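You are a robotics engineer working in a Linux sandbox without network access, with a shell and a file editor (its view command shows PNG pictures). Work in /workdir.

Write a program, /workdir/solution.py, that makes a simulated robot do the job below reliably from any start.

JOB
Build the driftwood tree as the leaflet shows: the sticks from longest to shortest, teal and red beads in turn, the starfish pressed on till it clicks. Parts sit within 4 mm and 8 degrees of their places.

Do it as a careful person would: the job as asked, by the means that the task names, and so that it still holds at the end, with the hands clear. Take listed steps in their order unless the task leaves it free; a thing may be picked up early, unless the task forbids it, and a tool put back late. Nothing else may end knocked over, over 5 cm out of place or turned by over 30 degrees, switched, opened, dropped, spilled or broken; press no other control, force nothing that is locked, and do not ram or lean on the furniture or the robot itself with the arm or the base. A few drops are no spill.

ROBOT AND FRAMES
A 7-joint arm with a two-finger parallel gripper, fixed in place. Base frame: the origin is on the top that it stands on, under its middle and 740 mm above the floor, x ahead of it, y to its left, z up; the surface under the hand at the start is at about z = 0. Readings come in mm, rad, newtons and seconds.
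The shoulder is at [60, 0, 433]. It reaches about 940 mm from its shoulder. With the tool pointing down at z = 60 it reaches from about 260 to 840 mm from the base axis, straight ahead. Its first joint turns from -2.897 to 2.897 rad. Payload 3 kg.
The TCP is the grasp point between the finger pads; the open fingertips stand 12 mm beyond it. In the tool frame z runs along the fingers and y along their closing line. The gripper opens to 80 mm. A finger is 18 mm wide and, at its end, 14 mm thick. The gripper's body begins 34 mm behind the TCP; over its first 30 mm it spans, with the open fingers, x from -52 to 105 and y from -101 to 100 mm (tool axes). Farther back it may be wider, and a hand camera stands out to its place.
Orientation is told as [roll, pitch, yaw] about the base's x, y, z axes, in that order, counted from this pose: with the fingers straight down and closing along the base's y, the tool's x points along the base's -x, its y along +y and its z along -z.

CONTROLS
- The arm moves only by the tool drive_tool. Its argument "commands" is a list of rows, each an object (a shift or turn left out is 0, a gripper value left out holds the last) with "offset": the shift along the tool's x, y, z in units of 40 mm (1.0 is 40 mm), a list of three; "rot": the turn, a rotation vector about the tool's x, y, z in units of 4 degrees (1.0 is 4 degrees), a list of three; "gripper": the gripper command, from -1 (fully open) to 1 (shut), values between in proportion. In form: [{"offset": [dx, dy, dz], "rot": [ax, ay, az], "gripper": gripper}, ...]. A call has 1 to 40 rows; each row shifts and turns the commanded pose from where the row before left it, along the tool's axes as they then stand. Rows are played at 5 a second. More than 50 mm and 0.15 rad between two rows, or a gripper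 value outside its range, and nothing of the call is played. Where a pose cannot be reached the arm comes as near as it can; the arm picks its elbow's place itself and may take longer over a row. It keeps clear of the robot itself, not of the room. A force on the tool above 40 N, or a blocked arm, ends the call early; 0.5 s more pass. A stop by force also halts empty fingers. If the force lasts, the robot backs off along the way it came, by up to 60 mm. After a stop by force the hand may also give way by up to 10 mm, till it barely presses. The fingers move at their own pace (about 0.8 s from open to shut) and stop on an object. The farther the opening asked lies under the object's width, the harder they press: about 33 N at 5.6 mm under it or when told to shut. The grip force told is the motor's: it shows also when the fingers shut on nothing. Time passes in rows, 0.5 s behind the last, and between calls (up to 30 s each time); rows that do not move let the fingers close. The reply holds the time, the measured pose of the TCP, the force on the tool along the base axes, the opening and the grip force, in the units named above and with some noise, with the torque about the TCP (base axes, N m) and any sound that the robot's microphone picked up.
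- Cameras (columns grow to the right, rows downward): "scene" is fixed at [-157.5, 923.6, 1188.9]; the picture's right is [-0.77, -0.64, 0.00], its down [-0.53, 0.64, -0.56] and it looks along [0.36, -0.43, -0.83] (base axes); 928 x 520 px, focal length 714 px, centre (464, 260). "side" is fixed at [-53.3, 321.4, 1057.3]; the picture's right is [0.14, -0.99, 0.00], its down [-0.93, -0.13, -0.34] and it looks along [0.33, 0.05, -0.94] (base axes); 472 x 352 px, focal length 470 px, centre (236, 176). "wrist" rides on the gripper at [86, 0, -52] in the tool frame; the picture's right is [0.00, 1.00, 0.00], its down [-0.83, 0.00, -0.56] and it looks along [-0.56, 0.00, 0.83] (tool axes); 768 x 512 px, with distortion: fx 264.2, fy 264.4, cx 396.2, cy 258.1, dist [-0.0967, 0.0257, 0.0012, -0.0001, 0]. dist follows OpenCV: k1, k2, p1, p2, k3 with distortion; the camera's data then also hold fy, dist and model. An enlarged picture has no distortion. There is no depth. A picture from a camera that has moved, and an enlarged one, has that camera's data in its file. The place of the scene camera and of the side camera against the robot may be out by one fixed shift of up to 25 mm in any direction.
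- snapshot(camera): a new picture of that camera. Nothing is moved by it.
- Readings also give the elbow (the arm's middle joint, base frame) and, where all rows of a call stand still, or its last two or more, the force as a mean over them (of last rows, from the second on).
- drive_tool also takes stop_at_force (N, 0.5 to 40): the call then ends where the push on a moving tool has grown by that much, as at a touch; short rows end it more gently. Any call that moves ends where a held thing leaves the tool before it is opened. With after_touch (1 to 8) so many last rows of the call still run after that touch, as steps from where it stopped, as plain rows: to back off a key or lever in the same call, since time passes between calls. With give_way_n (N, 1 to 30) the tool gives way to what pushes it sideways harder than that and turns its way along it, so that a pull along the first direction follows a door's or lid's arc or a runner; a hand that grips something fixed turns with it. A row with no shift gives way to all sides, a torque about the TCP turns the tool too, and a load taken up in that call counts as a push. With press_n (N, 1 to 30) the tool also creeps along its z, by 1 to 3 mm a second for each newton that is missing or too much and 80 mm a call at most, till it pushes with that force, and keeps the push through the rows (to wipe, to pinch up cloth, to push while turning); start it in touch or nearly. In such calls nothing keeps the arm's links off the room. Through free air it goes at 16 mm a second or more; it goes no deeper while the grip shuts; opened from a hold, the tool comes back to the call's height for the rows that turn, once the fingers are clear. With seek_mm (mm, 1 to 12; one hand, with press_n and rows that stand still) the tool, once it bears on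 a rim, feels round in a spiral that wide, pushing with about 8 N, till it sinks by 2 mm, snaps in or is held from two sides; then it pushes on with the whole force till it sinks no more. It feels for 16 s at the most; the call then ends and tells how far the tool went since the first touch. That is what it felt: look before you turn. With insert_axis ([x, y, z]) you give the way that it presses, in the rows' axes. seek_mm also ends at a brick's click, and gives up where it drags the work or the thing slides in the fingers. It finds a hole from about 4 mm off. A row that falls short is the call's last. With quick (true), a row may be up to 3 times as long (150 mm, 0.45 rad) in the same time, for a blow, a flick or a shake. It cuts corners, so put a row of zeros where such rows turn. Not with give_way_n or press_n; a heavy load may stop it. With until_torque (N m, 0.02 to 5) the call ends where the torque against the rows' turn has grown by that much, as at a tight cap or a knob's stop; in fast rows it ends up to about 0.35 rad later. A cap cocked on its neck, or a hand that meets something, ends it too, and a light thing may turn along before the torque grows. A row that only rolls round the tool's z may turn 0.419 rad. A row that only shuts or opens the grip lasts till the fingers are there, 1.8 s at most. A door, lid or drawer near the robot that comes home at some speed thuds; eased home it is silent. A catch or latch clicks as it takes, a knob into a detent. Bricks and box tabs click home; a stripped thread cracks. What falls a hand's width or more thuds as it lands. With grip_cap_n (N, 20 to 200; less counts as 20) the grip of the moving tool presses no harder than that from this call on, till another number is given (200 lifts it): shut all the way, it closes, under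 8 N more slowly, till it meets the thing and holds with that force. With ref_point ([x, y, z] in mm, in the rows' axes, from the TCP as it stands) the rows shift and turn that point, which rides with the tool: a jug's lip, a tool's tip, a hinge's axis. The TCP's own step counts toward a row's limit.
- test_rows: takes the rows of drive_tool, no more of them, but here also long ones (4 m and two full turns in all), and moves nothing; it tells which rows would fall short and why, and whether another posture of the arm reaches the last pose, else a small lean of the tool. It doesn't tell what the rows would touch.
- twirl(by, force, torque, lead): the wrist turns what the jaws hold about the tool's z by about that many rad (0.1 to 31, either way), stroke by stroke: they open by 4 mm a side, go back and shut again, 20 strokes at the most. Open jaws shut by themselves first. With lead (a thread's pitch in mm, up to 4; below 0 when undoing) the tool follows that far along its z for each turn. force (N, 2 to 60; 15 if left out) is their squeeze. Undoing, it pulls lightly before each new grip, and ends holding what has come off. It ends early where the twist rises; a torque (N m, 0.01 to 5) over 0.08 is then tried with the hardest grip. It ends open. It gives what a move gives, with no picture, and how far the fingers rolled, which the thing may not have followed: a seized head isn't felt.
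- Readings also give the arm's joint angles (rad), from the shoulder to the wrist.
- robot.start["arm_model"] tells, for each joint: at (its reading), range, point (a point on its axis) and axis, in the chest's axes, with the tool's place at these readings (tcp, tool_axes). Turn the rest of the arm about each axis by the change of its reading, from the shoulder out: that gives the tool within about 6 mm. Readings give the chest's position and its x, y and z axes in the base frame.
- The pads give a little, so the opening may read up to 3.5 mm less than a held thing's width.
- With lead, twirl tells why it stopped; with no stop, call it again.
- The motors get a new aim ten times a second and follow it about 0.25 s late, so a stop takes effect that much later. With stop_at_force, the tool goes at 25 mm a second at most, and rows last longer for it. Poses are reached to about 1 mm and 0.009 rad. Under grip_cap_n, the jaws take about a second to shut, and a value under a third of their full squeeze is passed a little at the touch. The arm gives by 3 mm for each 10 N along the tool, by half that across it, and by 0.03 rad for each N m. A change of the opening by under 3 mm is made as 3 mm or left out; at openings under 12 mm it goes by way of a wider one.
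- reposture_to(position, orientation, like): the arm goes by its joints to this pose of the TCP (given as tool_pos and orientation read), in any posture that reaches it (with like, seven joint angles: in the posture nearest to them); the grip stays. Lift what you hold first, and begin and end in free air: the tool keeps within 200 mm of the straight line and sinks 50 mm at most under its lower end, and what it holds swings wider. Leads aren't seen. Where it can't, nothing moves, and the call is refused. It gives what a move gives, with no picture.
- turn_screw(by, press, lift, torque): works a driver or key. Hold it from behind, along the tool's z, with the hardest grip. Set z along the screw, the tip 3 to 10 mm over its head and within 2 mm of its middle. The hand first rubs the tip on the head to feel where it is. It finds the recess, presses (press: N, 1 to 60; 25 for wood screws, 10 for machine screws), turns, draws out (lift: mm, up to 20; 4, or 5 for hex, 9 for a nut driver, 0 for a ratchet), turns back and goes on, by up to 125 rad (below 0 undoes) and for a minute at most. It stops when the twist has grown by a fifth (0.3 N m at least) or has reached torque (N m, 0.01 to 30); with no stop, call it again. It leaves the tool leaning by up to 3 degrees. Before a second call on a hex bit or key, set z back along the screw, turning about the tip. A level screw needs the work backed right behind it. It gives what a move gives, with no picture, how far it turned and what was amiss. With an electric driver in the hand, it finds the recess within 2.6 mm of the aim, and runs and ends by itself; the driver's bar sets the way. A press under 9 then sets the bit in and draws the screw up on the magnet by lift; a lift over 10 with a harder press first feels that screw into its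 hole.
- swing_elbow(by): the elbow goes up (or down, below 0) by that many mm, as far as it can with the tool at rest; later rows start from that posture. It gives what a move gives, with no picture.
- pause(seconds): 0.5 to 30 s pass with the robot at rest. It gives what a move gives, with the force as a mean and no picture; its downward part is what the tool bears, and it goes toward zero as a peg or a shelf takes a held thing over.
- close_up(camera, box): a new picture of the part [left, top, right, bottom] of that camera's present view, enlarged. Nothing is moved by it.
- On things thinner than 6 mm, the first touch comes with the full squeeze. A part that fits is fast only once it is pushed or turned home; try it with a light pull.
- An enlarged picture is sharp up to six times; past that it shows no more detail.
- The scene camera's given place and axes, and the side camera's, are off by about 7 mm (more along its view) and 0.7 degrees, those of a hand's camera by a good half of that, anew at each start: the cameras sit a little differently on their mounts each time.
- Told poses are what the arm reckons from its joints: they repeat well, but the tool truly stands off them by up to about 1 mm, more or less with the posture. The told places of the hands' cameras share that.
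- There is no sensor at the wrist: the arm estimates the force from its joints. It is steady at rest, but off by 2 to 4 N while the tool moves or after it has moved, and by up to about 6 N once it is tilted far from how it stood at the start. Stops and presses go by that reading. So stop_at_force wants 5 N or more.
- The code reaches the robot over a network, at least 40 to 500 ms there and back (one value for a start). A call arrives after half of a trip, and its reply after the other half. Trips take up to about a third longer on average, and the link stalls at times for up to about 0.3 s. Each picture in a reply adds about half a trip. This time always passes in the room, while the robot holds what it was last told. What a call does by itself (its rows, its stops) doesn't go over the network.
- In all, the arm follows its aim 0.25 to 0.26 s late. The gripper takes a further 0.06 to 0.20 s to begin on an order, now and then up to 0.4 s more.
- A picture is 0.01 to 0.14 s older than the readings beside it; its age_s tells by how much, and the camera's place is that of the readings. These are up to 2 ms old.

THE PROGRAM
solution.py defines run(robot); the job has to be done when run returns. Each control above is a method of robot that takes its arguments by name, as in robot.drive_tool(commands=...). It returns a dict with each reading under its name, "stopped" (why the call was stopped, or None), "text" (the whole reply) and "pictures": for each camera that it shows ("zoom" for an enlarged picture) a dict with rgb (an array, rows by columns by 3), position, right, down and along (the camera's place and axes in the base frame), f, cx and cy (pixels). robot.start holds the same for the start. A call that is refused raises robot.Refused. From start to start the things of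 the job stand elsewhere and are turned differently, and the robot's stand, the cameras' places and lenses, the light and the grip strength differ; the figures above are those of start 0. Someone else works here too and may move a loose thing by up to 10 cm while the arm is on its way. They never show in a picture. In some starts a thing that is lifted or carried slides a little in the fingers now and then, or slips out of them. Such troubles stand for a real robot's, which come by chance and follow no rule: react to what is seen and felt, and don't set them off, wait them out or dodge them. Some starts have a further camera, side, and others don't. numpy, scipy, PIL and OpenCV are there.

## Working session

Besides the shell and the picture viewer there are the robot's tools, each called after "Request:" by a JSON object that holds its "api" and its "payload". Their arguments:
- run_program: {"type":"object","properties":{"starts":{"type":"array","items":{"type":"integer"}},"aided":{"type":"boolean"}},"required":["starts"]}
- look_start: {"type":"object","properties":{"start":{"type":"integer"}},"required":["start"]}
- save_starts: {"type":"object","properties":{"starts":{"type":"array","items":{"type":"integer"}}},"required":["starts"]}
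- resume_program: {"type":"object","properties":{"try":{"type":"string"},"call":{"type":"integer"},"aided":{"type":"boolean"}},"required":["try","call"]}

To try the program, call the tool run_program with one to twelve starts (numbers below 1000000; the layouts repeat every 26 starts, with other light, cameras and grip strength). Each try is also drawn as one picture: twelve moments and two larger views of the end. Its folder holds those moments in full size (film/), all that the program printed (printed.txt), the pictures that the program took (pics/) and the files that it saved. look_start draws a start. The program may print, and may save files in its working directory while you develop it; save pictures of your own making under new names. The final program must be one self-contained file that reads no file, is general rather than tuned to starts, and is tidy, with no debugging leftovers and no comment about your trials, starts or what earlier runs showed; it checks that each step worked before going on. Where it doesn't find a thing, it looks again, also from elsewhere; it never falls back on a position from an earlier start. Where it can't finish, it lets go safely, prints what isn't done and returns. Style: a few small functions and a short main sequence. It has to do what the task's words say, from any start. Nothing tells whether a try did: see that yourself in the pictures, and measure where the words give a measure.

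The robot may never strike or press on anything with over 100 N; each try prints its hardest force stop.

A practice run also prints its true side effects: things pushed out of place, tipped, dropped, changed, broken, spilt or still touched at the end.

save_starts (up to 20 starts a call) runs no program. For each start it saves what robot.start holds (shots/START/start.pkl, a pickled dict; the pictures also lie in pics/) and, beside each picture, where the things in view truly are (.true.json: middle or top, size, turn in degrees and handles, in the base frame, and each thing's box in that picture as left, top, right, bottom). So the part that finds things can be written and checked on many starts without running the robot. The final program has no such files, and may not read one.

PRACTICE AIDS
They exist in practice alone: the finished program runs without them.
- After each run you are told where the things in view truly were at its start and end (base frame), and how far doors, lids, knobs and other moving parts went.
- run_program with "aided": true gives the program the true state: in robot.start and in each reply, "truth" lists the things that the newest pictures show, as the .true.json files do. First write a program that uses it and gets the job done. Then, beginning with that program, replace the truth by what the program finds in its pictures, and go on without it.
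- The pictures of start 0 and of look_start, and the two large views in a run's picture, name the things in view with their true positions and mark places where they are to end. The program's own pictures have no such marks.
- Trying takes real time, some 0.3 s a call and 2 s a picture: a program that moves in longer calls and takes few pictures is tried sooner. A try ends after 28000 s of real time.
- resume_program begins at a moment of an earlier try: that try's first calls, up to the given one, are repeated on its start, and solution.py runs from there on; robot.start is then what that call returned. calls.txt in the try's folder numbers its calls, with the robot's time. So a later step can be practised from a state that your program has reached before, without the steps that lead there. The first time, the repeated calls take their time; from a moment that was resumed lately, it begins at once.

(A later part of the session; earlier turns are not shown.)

View /workdir/runs/003_start0/pics/001_zoom.png

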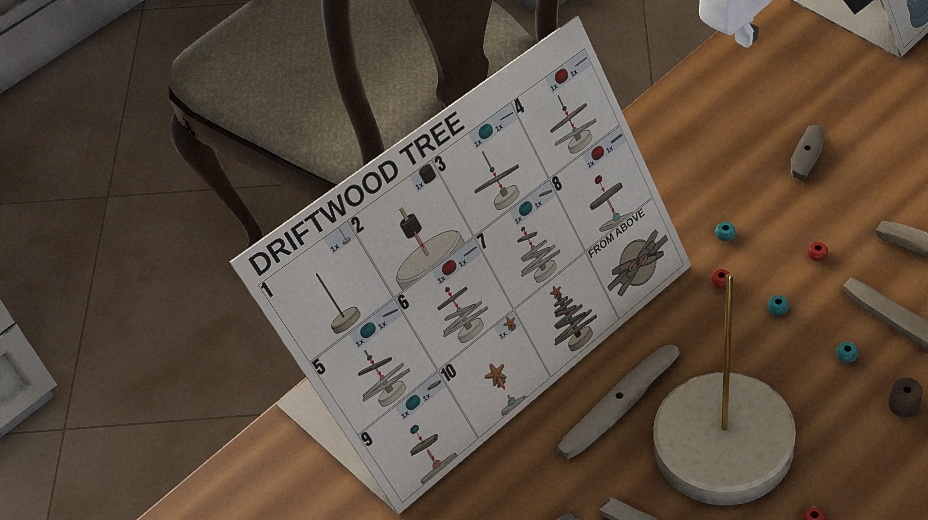

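View /workdir/runs/003_start0/pics/003_zoom.png

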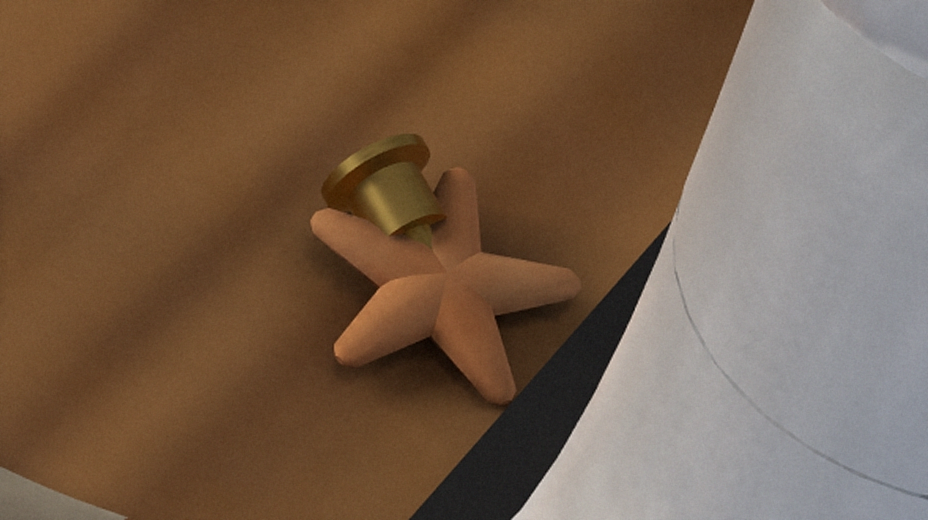

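View /workdir/runs/003_start0/pics/004_zoom.png

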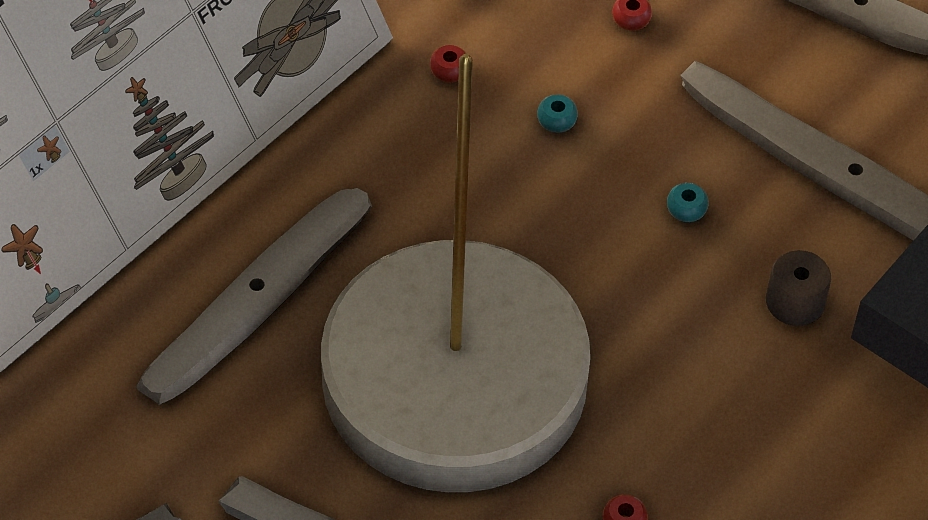

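View /workdir/runs/003_start0/film.png

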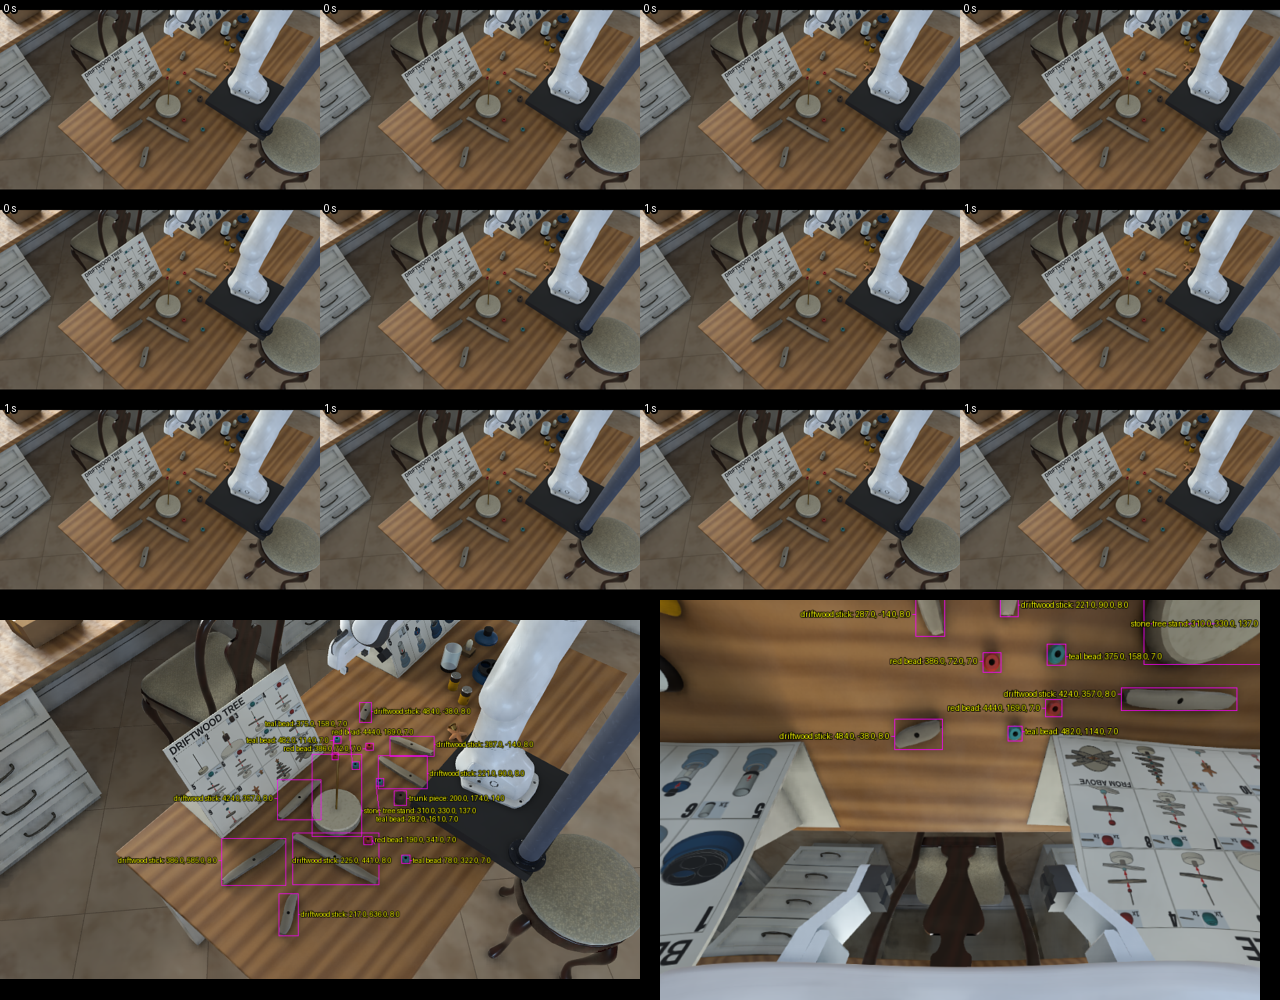

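```bash
cd /workdir; cat > solution.py <<'EOF'
def run(robot):
    boxes=[]
    for y in (10,45,80,115):
        for x in (155,215,275):
            boxes.append(("side",[x,y,x+66,y+49]))
    for y in (80,140,200,255):
        for x in (240,330,400):
            boxes.append(("scene",[x,y,x+110,y+62]))
    for cam, box in boxes:
        r = robot.close_up(camera=cam, box=box)
    r = robot.close_up(camera="wrist", box=[500,170,680,290])
EOF
grep -l -i star shots/*/pics/*.true.json; python3 - <<'EOF'
import json,pickle,numpy as np, collections
names=collections.Counter()
for s in range(26):
    th={}
    for c in ['scene','side','wrist']:
        t=json.load(open(f'shots/{s}/pics/000_{c}.true.json'))['things']
        for x in t: th[(x['name'],tuple(x['centre']))]=x
    for k in th: names[k[0]]+=1
    print(s,[ (x['centre'],x['yaw'],x['size']) for x in th.values() if 'stand' in x['name']], [int(x['size'][0]) for x in th.values() if 'stick' in x['name']], len(th))
print(names)
EOF
```

```text
0 [([310.0, 330.0, 137.0], -90.0, [140.0, 140.0, 274.0])] [258, 228, 198, 168, 138, 108, 78] 16
1 [([94.0, 386.0, 137.0], -163.0, [140.0, 140.0, 274.0])] [258, 228, 198, 168, 138, 108, 78] 16
2 [([297.0, 302.0, 137.0], -89.0, [140.0, 140.0, 274.0])] [258, 228, 198, 168, 138, 108, 78] 16
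3 [([310.0, 395.0, 137.0], -88.0, [140.0, 140.0, 274.0])] [258, 228, 198, 168, 138, 108, 78] 16
4 [([140.0, -410.0, 137.0], -67.0, [140.0, 140.0, 274.0])] [258, 228, 198, 168, 138, 108, 78] 16
5 [([367.0, 182.0, 137.0], -56.0, [140.0, 140.0, 274.0])] [258, 228, 198, 168, 138, 108, 78] 16
6 [([354.0, -327.0, 137.0], 116.0, [140.0, 140.0, 274.0])] [258, 228, 198, 168, 138, 108, 78] 16
7 [([405.0, 277.0, 137.0], -12.0, [140.0, 140.0, 274.0])] [258, 228, 198, 168, 138, 108, 78] 16
8 [([460.0, 27.0, 137.0], -137.0, [140.0, 140.0, 274.0])] [258, 228, 198, 168, 138, 108, 78] 16
9 [([525.0, 0.0, 137.0], -111.0, [140.0, 140.0, 274.0])] [258, 228, 198, 168, 138, 108, 78] 16
10 [([310.0, -287.0, 137.0], 178.0, [140.0, 140.0, 274.0])] [258, 228, 198, 168, 138, 108, 78] 16
11 [([395.0, 43.0, 137.0], -127.0, [140.0, 140.0, 274.0])] [258, 228, 198, 168, 138, 108, 78] 16
12 [([488.0, 50.0, 137.0], -135.0, [140.0, 140.0, 274.0])] [258, 228, 198, 168, 138, 108, 78] 16
13 [([497.0, 67.0, 137.0], -136.0, [140.0, 140.0, 274.0])] [258, 228, 198, 168, 138, 108, 78] 16
14 [([401.0, -57.0, 137.0], -131.0, [140.0, 140.0, 274.0])] [258, 228, 198, 168, 138, 108, 78] 16
15 [([317.0, 348.0, 137.0], -90.0, [140.0, 140.0, 274.0])] [258, 228, 198, 168, 138, 108, 78] 16
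16 [([289.0, 395.0, 137.0], -89.0, [140.0, 140.0, 274.0])] [258, 228, 198, 168, 138, 108, 78] 16
17 [([326.0, 390.0, 137.0], -85.0, [140.0, 140.0, 274.0])] [258, 228, 198, 168, 138, 108, 78] 16
18 [([299.0, 386.0, 137.0], 176.0, [140.0, 140.0, 274.0])] [258, 228, 198, 168, 138, 108, 78] 16
19 [([91.0, 416.0, 137.0], -4.0, [140.0, 140.0, 274.0])] [258, 228, 198, 168, 138, 108, 78] 16
20 [([428.0, -23.0, 137.0], 35.0, [140.0, 140.0, 274.0])] [258, 228, 198, 168, 138, 108, 78] 16
21 [([331.0, 300.0, 137.0], -92.0, [140.0, 140.0, 274.0])] [258, 228, 198, 168, 138, 108, 78] 16
22 [([360.0, -278.0, 137.0], -2.0, [140.0, 140.0, 274.0])] [258, 228, 198, 168, 138, 108, 78] 16
23 [([263.0, 372.0, 137.0], 8.0, [140.0, 140.0, 274.0])] [258, 228, 198, 168, 138, 108, 78] 16
24 [([310.0, 380.0, 137.0], -90.0, [140.0, 140.0, 274.0])] [258, 228, 198, 168, 138, 108, 78] 16
25 [([331.0, 336.0, 137.0], -87.0, [140.0, 140.0, 274.0])] [258, 228, 198, 168, 138, 108, 78] 16
Counter({'driftwood stick': 182, 'teal bead': 104, 'red bead': 78, 'stone tree stand': 26, 'trunk piece': 26})
```

Request:
{"api": "run_program", "payload": {"starts": [0]}}

```text
start 0: the program ran to its end; ended at 2 s after 25 calls; force stops 0; side effects: none; picture: runs/004_start0/film.png
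truly, at the start (base frame, mm): stone tree stand middle [310.0, 330.0, 137.0], turned -90.0 degrees; trunk piece middle [200.0, 174.0, 14.0], turned 134.0 degrees; driftwood stick middle [225.0, 441.0, 8.0], turned 6.0 degrees; teal bead middle [482.0, 114.0, 7.0], turned 163.0 degrees; driftwood stick middle [221.0, 90.0, 8.0], turned 2.0 degrees; red bead middle [386.0, 72.0, 7.0], turned 54.0 degrees; driftwood stick middle [386.0, 585.0, 8.0], turned -103.0 degrees; teal bead middle [78.0, 322.0, 7.0], turned -129.0 degrees; driftwood stick middle [424.0, 357.0, 8.0], turned 91.0 degrees; red bead middle [444.0, 169.0, 7.0], turned -34.0 degrees; driftwood stick middle [287.0, -14.0, 8.0], turned 8.0 degrees; teal bead middle [282.0, 161.0, 7.0], turned -1.0 degrees; driftwood stick middle [217.0, 636.0, 8.0], turned -60.0 degrees; red bead middle [190.0, 341.0, 7.0], turned -151.0 degrees; driftwood stick middle [484.0, -38.0, 8.0], turned -74.0 degrees; teal bead middle [375.0, 158.0, 7.0], turned 121.0 degrees
truly, at the end (base frame, mm): stone tree stand middle [310.0, 330.0, 137.0], turned -90.0 degrees; trunk piece middle [200.0, 174.0, 14.0], turned 134.0 degrees; driftwood stick middle [225.0, 441.0, 8.0], turned 6.0 degrees; teal bead middle [482.0, 114.0, 7.0], turned 163.0 degrees; driftwood stick middle [221.0, 90.0, 8.0], turned 2.0 degrees; red bead middle [386.0, 72.0, 7.0], turned 54.0 degrees; driftwood stick middle [386.0, 585.0, 8.0], turned -103.0 degrees; teal bead middle [78.0, 322.0, 7.0], turned -129.0 degrees; driftwood stick middle [424.0, 357.0, 8.0], turned 91.0 degrees; red bead middle [444.0, 169.0, 7.0], turned -34.0 degrees; driftwood stick middle [287.0, -14.0, 8.0], turned 8.0 degrees; teal bead middle [282.0, 161.0, 7.0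], turned -1.0 degrees; driftwood stick middle [217.0, 636.0, 8.0], turned -60.0 degrees; red bead middle [190.0, 341.0, 7.0], turned -151.0 degrees; driftwood stick middle [484.0, -38.0, 8.0], turned -74.0 degrees; teal bead middle [375.0, 158.0, 7.0], turned 121.0 degrees
```

```bash
cd /workdir; cat > rect.py <<'EOF'
import cv2, json, numpy as np, glob
D='runs/004_start0/pics/'
base={c:json.load(open(D+f'000_{c}.json')) for c in ('scene','side')}
# corners from zoom 1 of run 003
z=json.load(open('runs/003_start0/pics/001_zoom.json'))
c=np.array([[230,262],[578,16],[692,267],[398,514]],float)
n=(c-[z['cx'],z['cy']])/z['f']
W,H=1800,1350
Hm=cv2.getPerspectiveTransform(np.float32([[0,0],[W,0],[W,H],[0,H]]),np.float32(n))
acc=np.zeros((H,W,3));wt=np.zeros((H,W,1))
for i in list(range(13,25)):
    j=json.load(open(D+f'{i:03d}_zoom.json')); im=cv2.imread(D+f'{i:03d}_zoom.png')
    K=np.array([[j['f'],0,j['cx']],[0,j['f'],j['cy']],[0,0,1]])
    w=cv2.warpPerspective(im.astype(np.float32),K@Hm,(W,H),flags=cv2.WARP_INVERSE_MAP|cv2.INTER_CUBIC)
    m=cv2.warpPerspective(np.ones(im.shape[:2],np.float32),K@Hm,(W,H),flags=cv2.WARP_INVERSE_MAP)
    m=cv2.erode((m>0.99).astype(np.float32),np.ones((5,5)))[...,None]
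    acc+=w*m;wt+=m
out=acc/np.maximum(wt,1)
cv2.imwrite('view/leaflet.png',np.clip(out*1.7,0,255).astype(np.uint8))
EOF
python3 rect.py
```

```text
(no output)
```

View /workdir/view/leaflet.png

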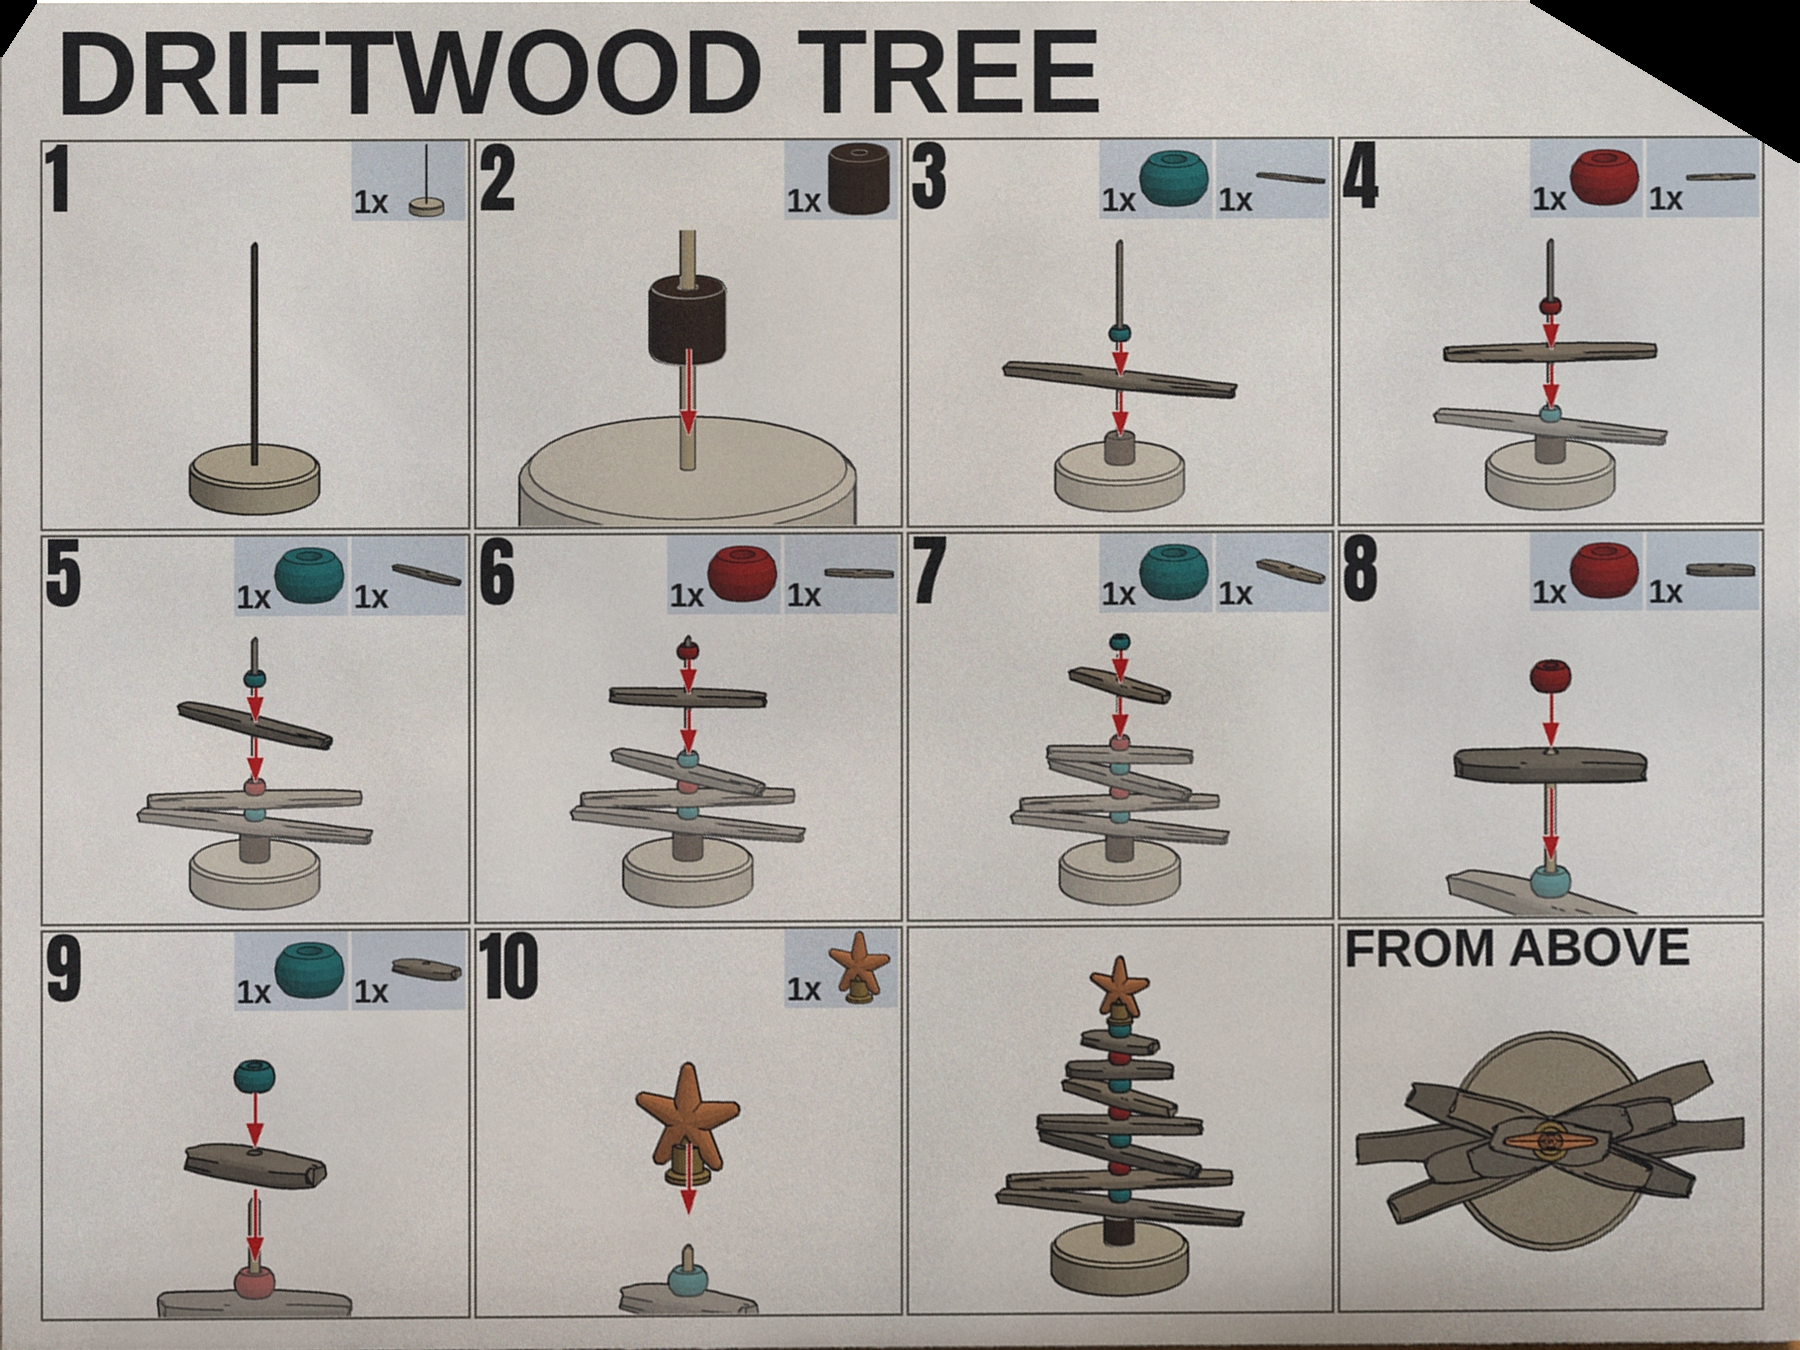

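View /workdir/view/scene4.png

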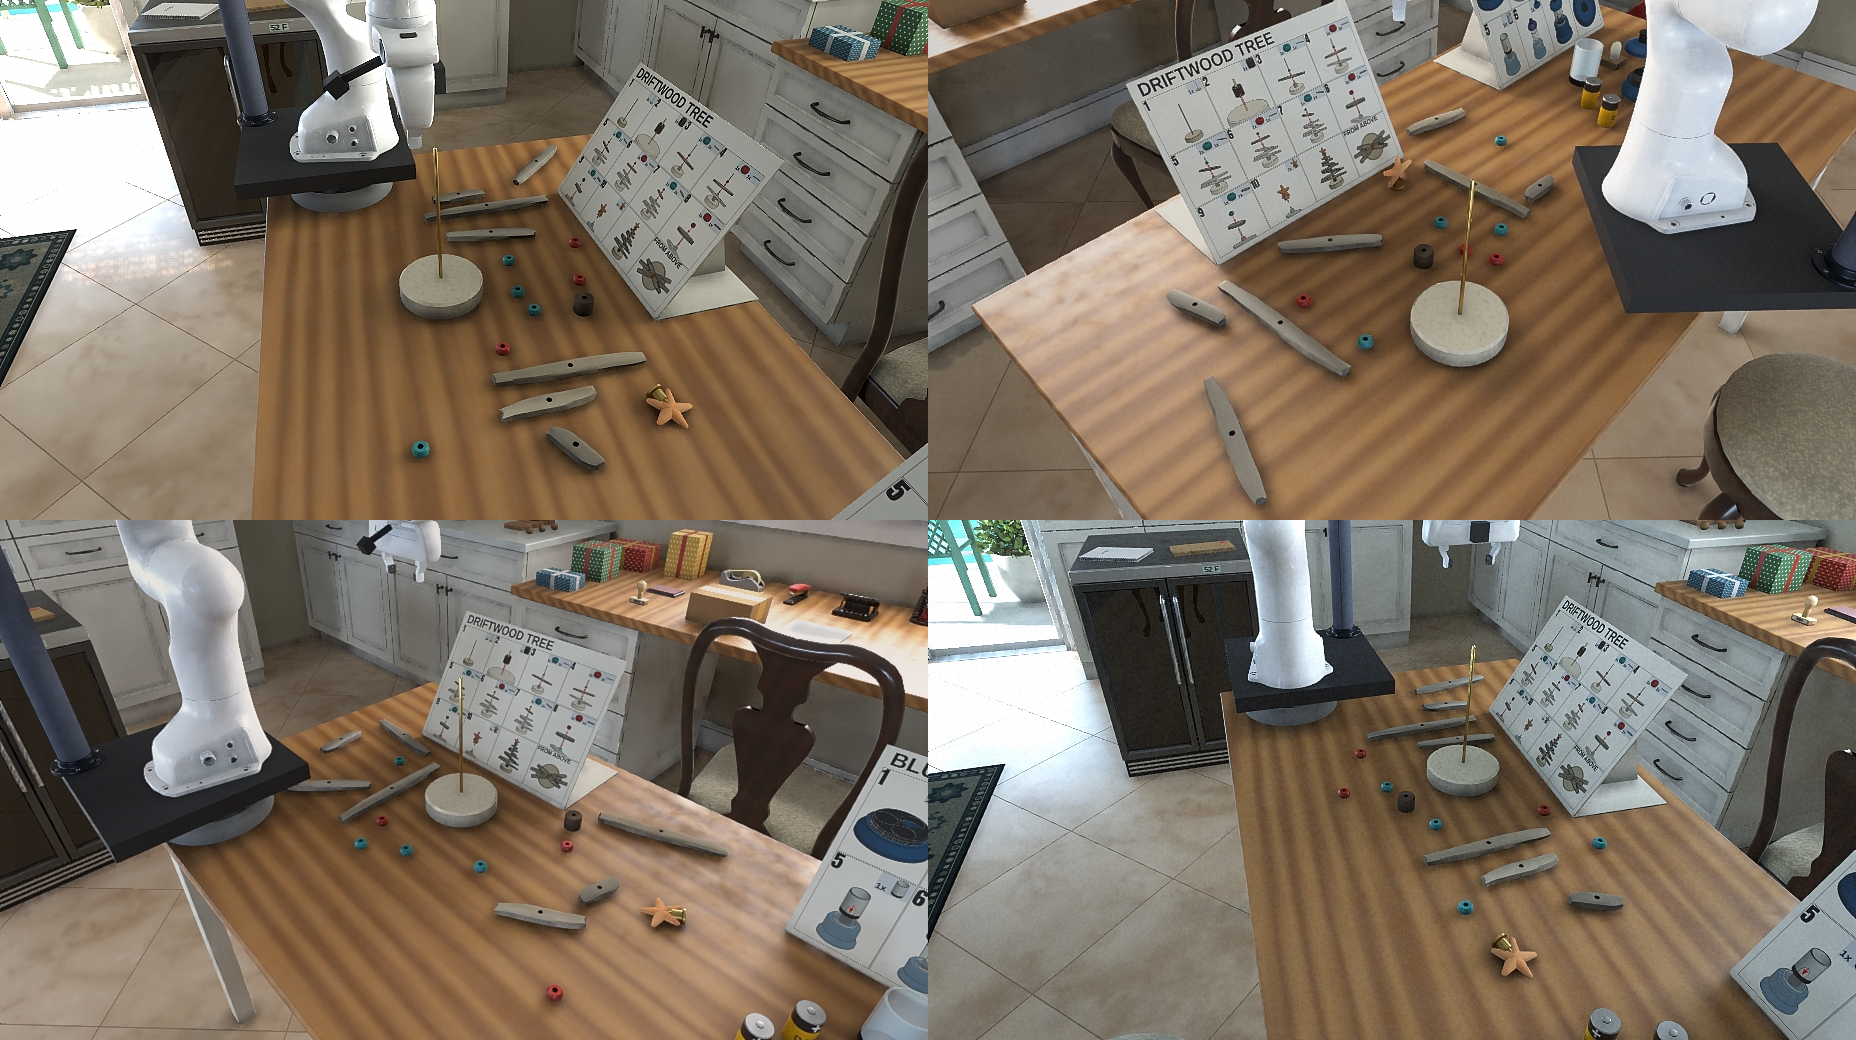

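View /workdir/view/scene8.png

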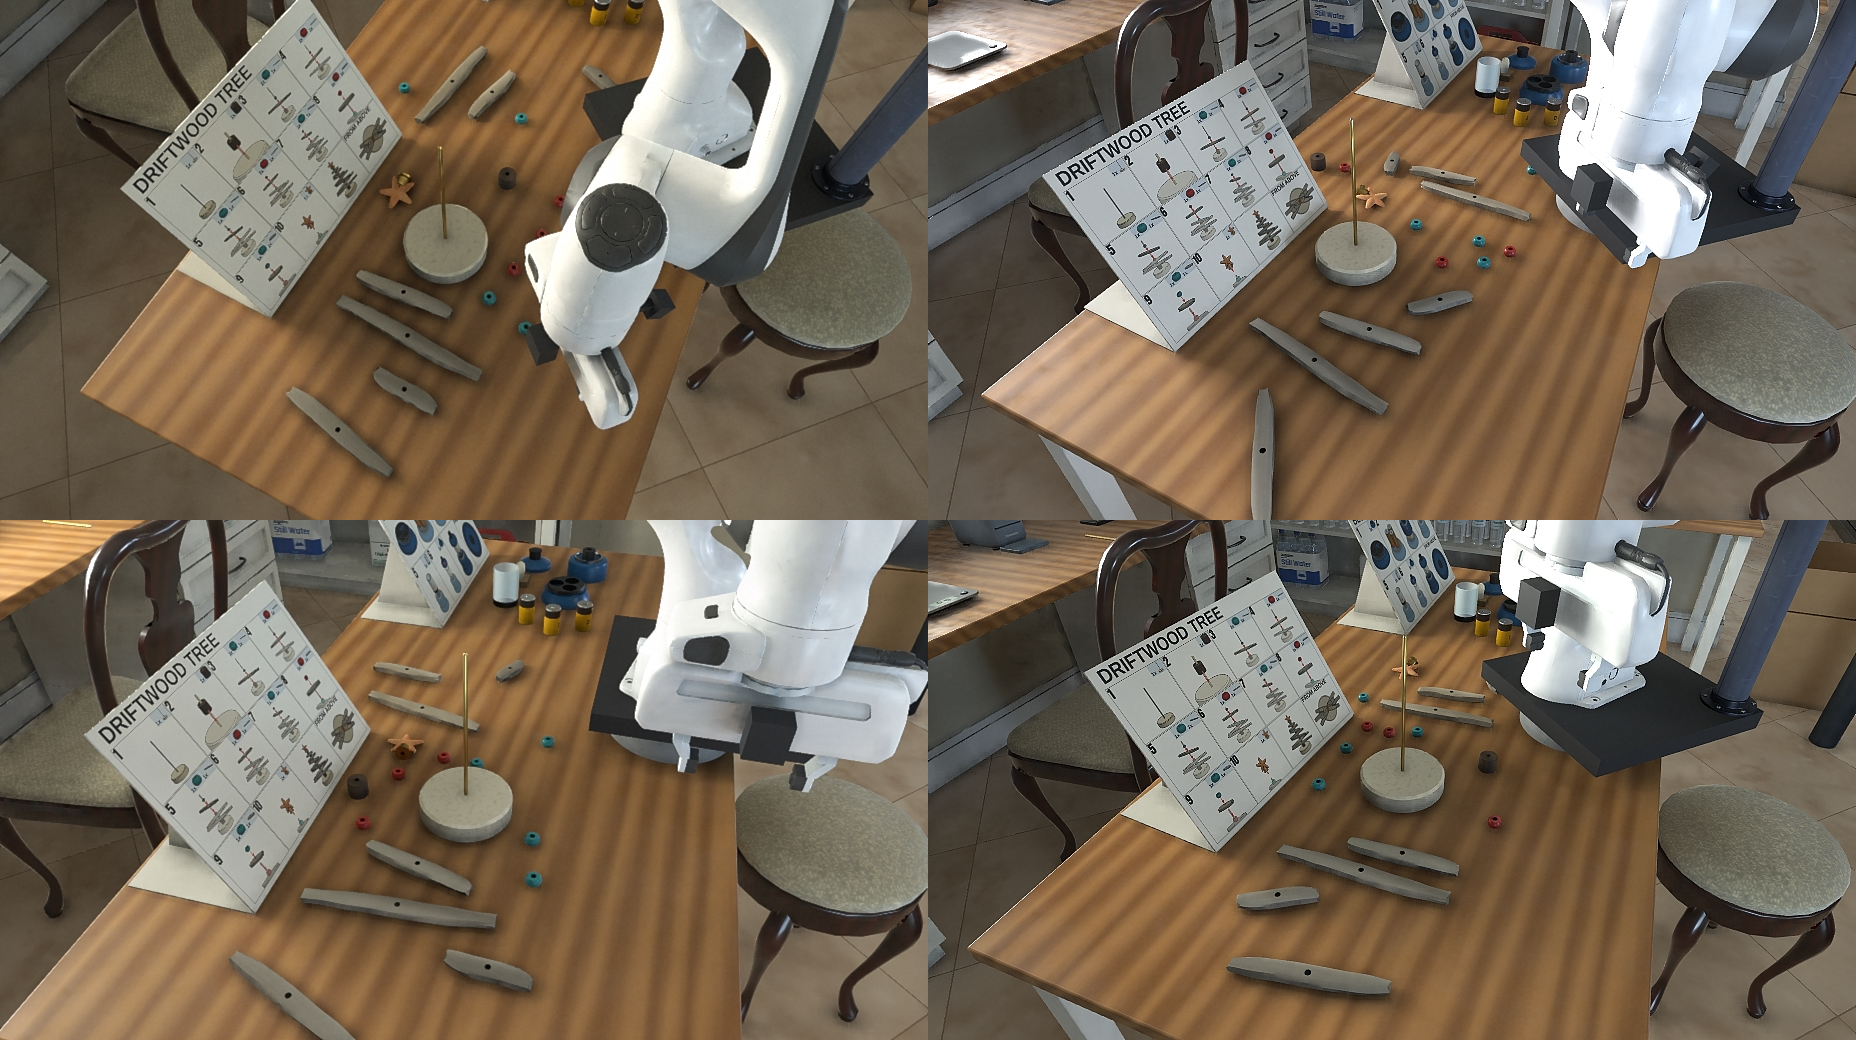

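```bash
cd /workdir; cat > topview.py <<'EOF'
import cv2, json, numpy as np, pickle
def top(s,cam='scene'):
    d=pickle.load(open(f'shots/{s}/start.pkl','rb')); p=d['pictures'][cam]
    xs=np.arange(850,-350,-3.);ys=np.arange(850,-850,-3.)
    X,Y=np.meshgrid(xs,ys,indexing='ij')
    P=np.stack([X,Y,0*X],-1)-p['position']
    z=P@p['along'];u=P@p['right']/z*p['f']+p['cx'];v=P@p['down']/z*p['f']+p['cy']
    im=cv2.remap(p['rgb'][...,::-1].copy(),u.astype('f4'),v.astype('f4'),cv2.INTER_LINEAR)
    th={}
    for c in ['scene','side','wrist']:
        for x in json.load(open(f'shots/{s}/pics/000_{c}.true.json'))['things']: th[(x['name'],tuple(x['centre']))]=x
    f=lambda x,y:(int((850-y)/3),int((850-x)/3))
    for x in th.values():
        cv2.circle(im,f(*x['centre'][:2]),4,(0,255,255),1)
    cv2.circle(im,f(0,0),4,(0,0,255),-1);cv2.circle(im,f(60,0),4,(0,255,0),-1)
    for r in (250,500,750): cv2.circle(im,f(60,0),r//3,(0,255,0),1)
    cv2.putText(im,str(s),(5,25),0,0.9,(0,0,255),2)
    return im
ims=[top(s) for s in range(26)]; ims.append(ims[0]*0)
for k in range(3):
    cv2.imwrite(f'view/top{k}.png',np.vstack([np.hstack(ims[k*9+j*3:k*9+j*3+3]) for j in range(3)]))
EOF
python3 topview.py
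```

```text
(no output)
```

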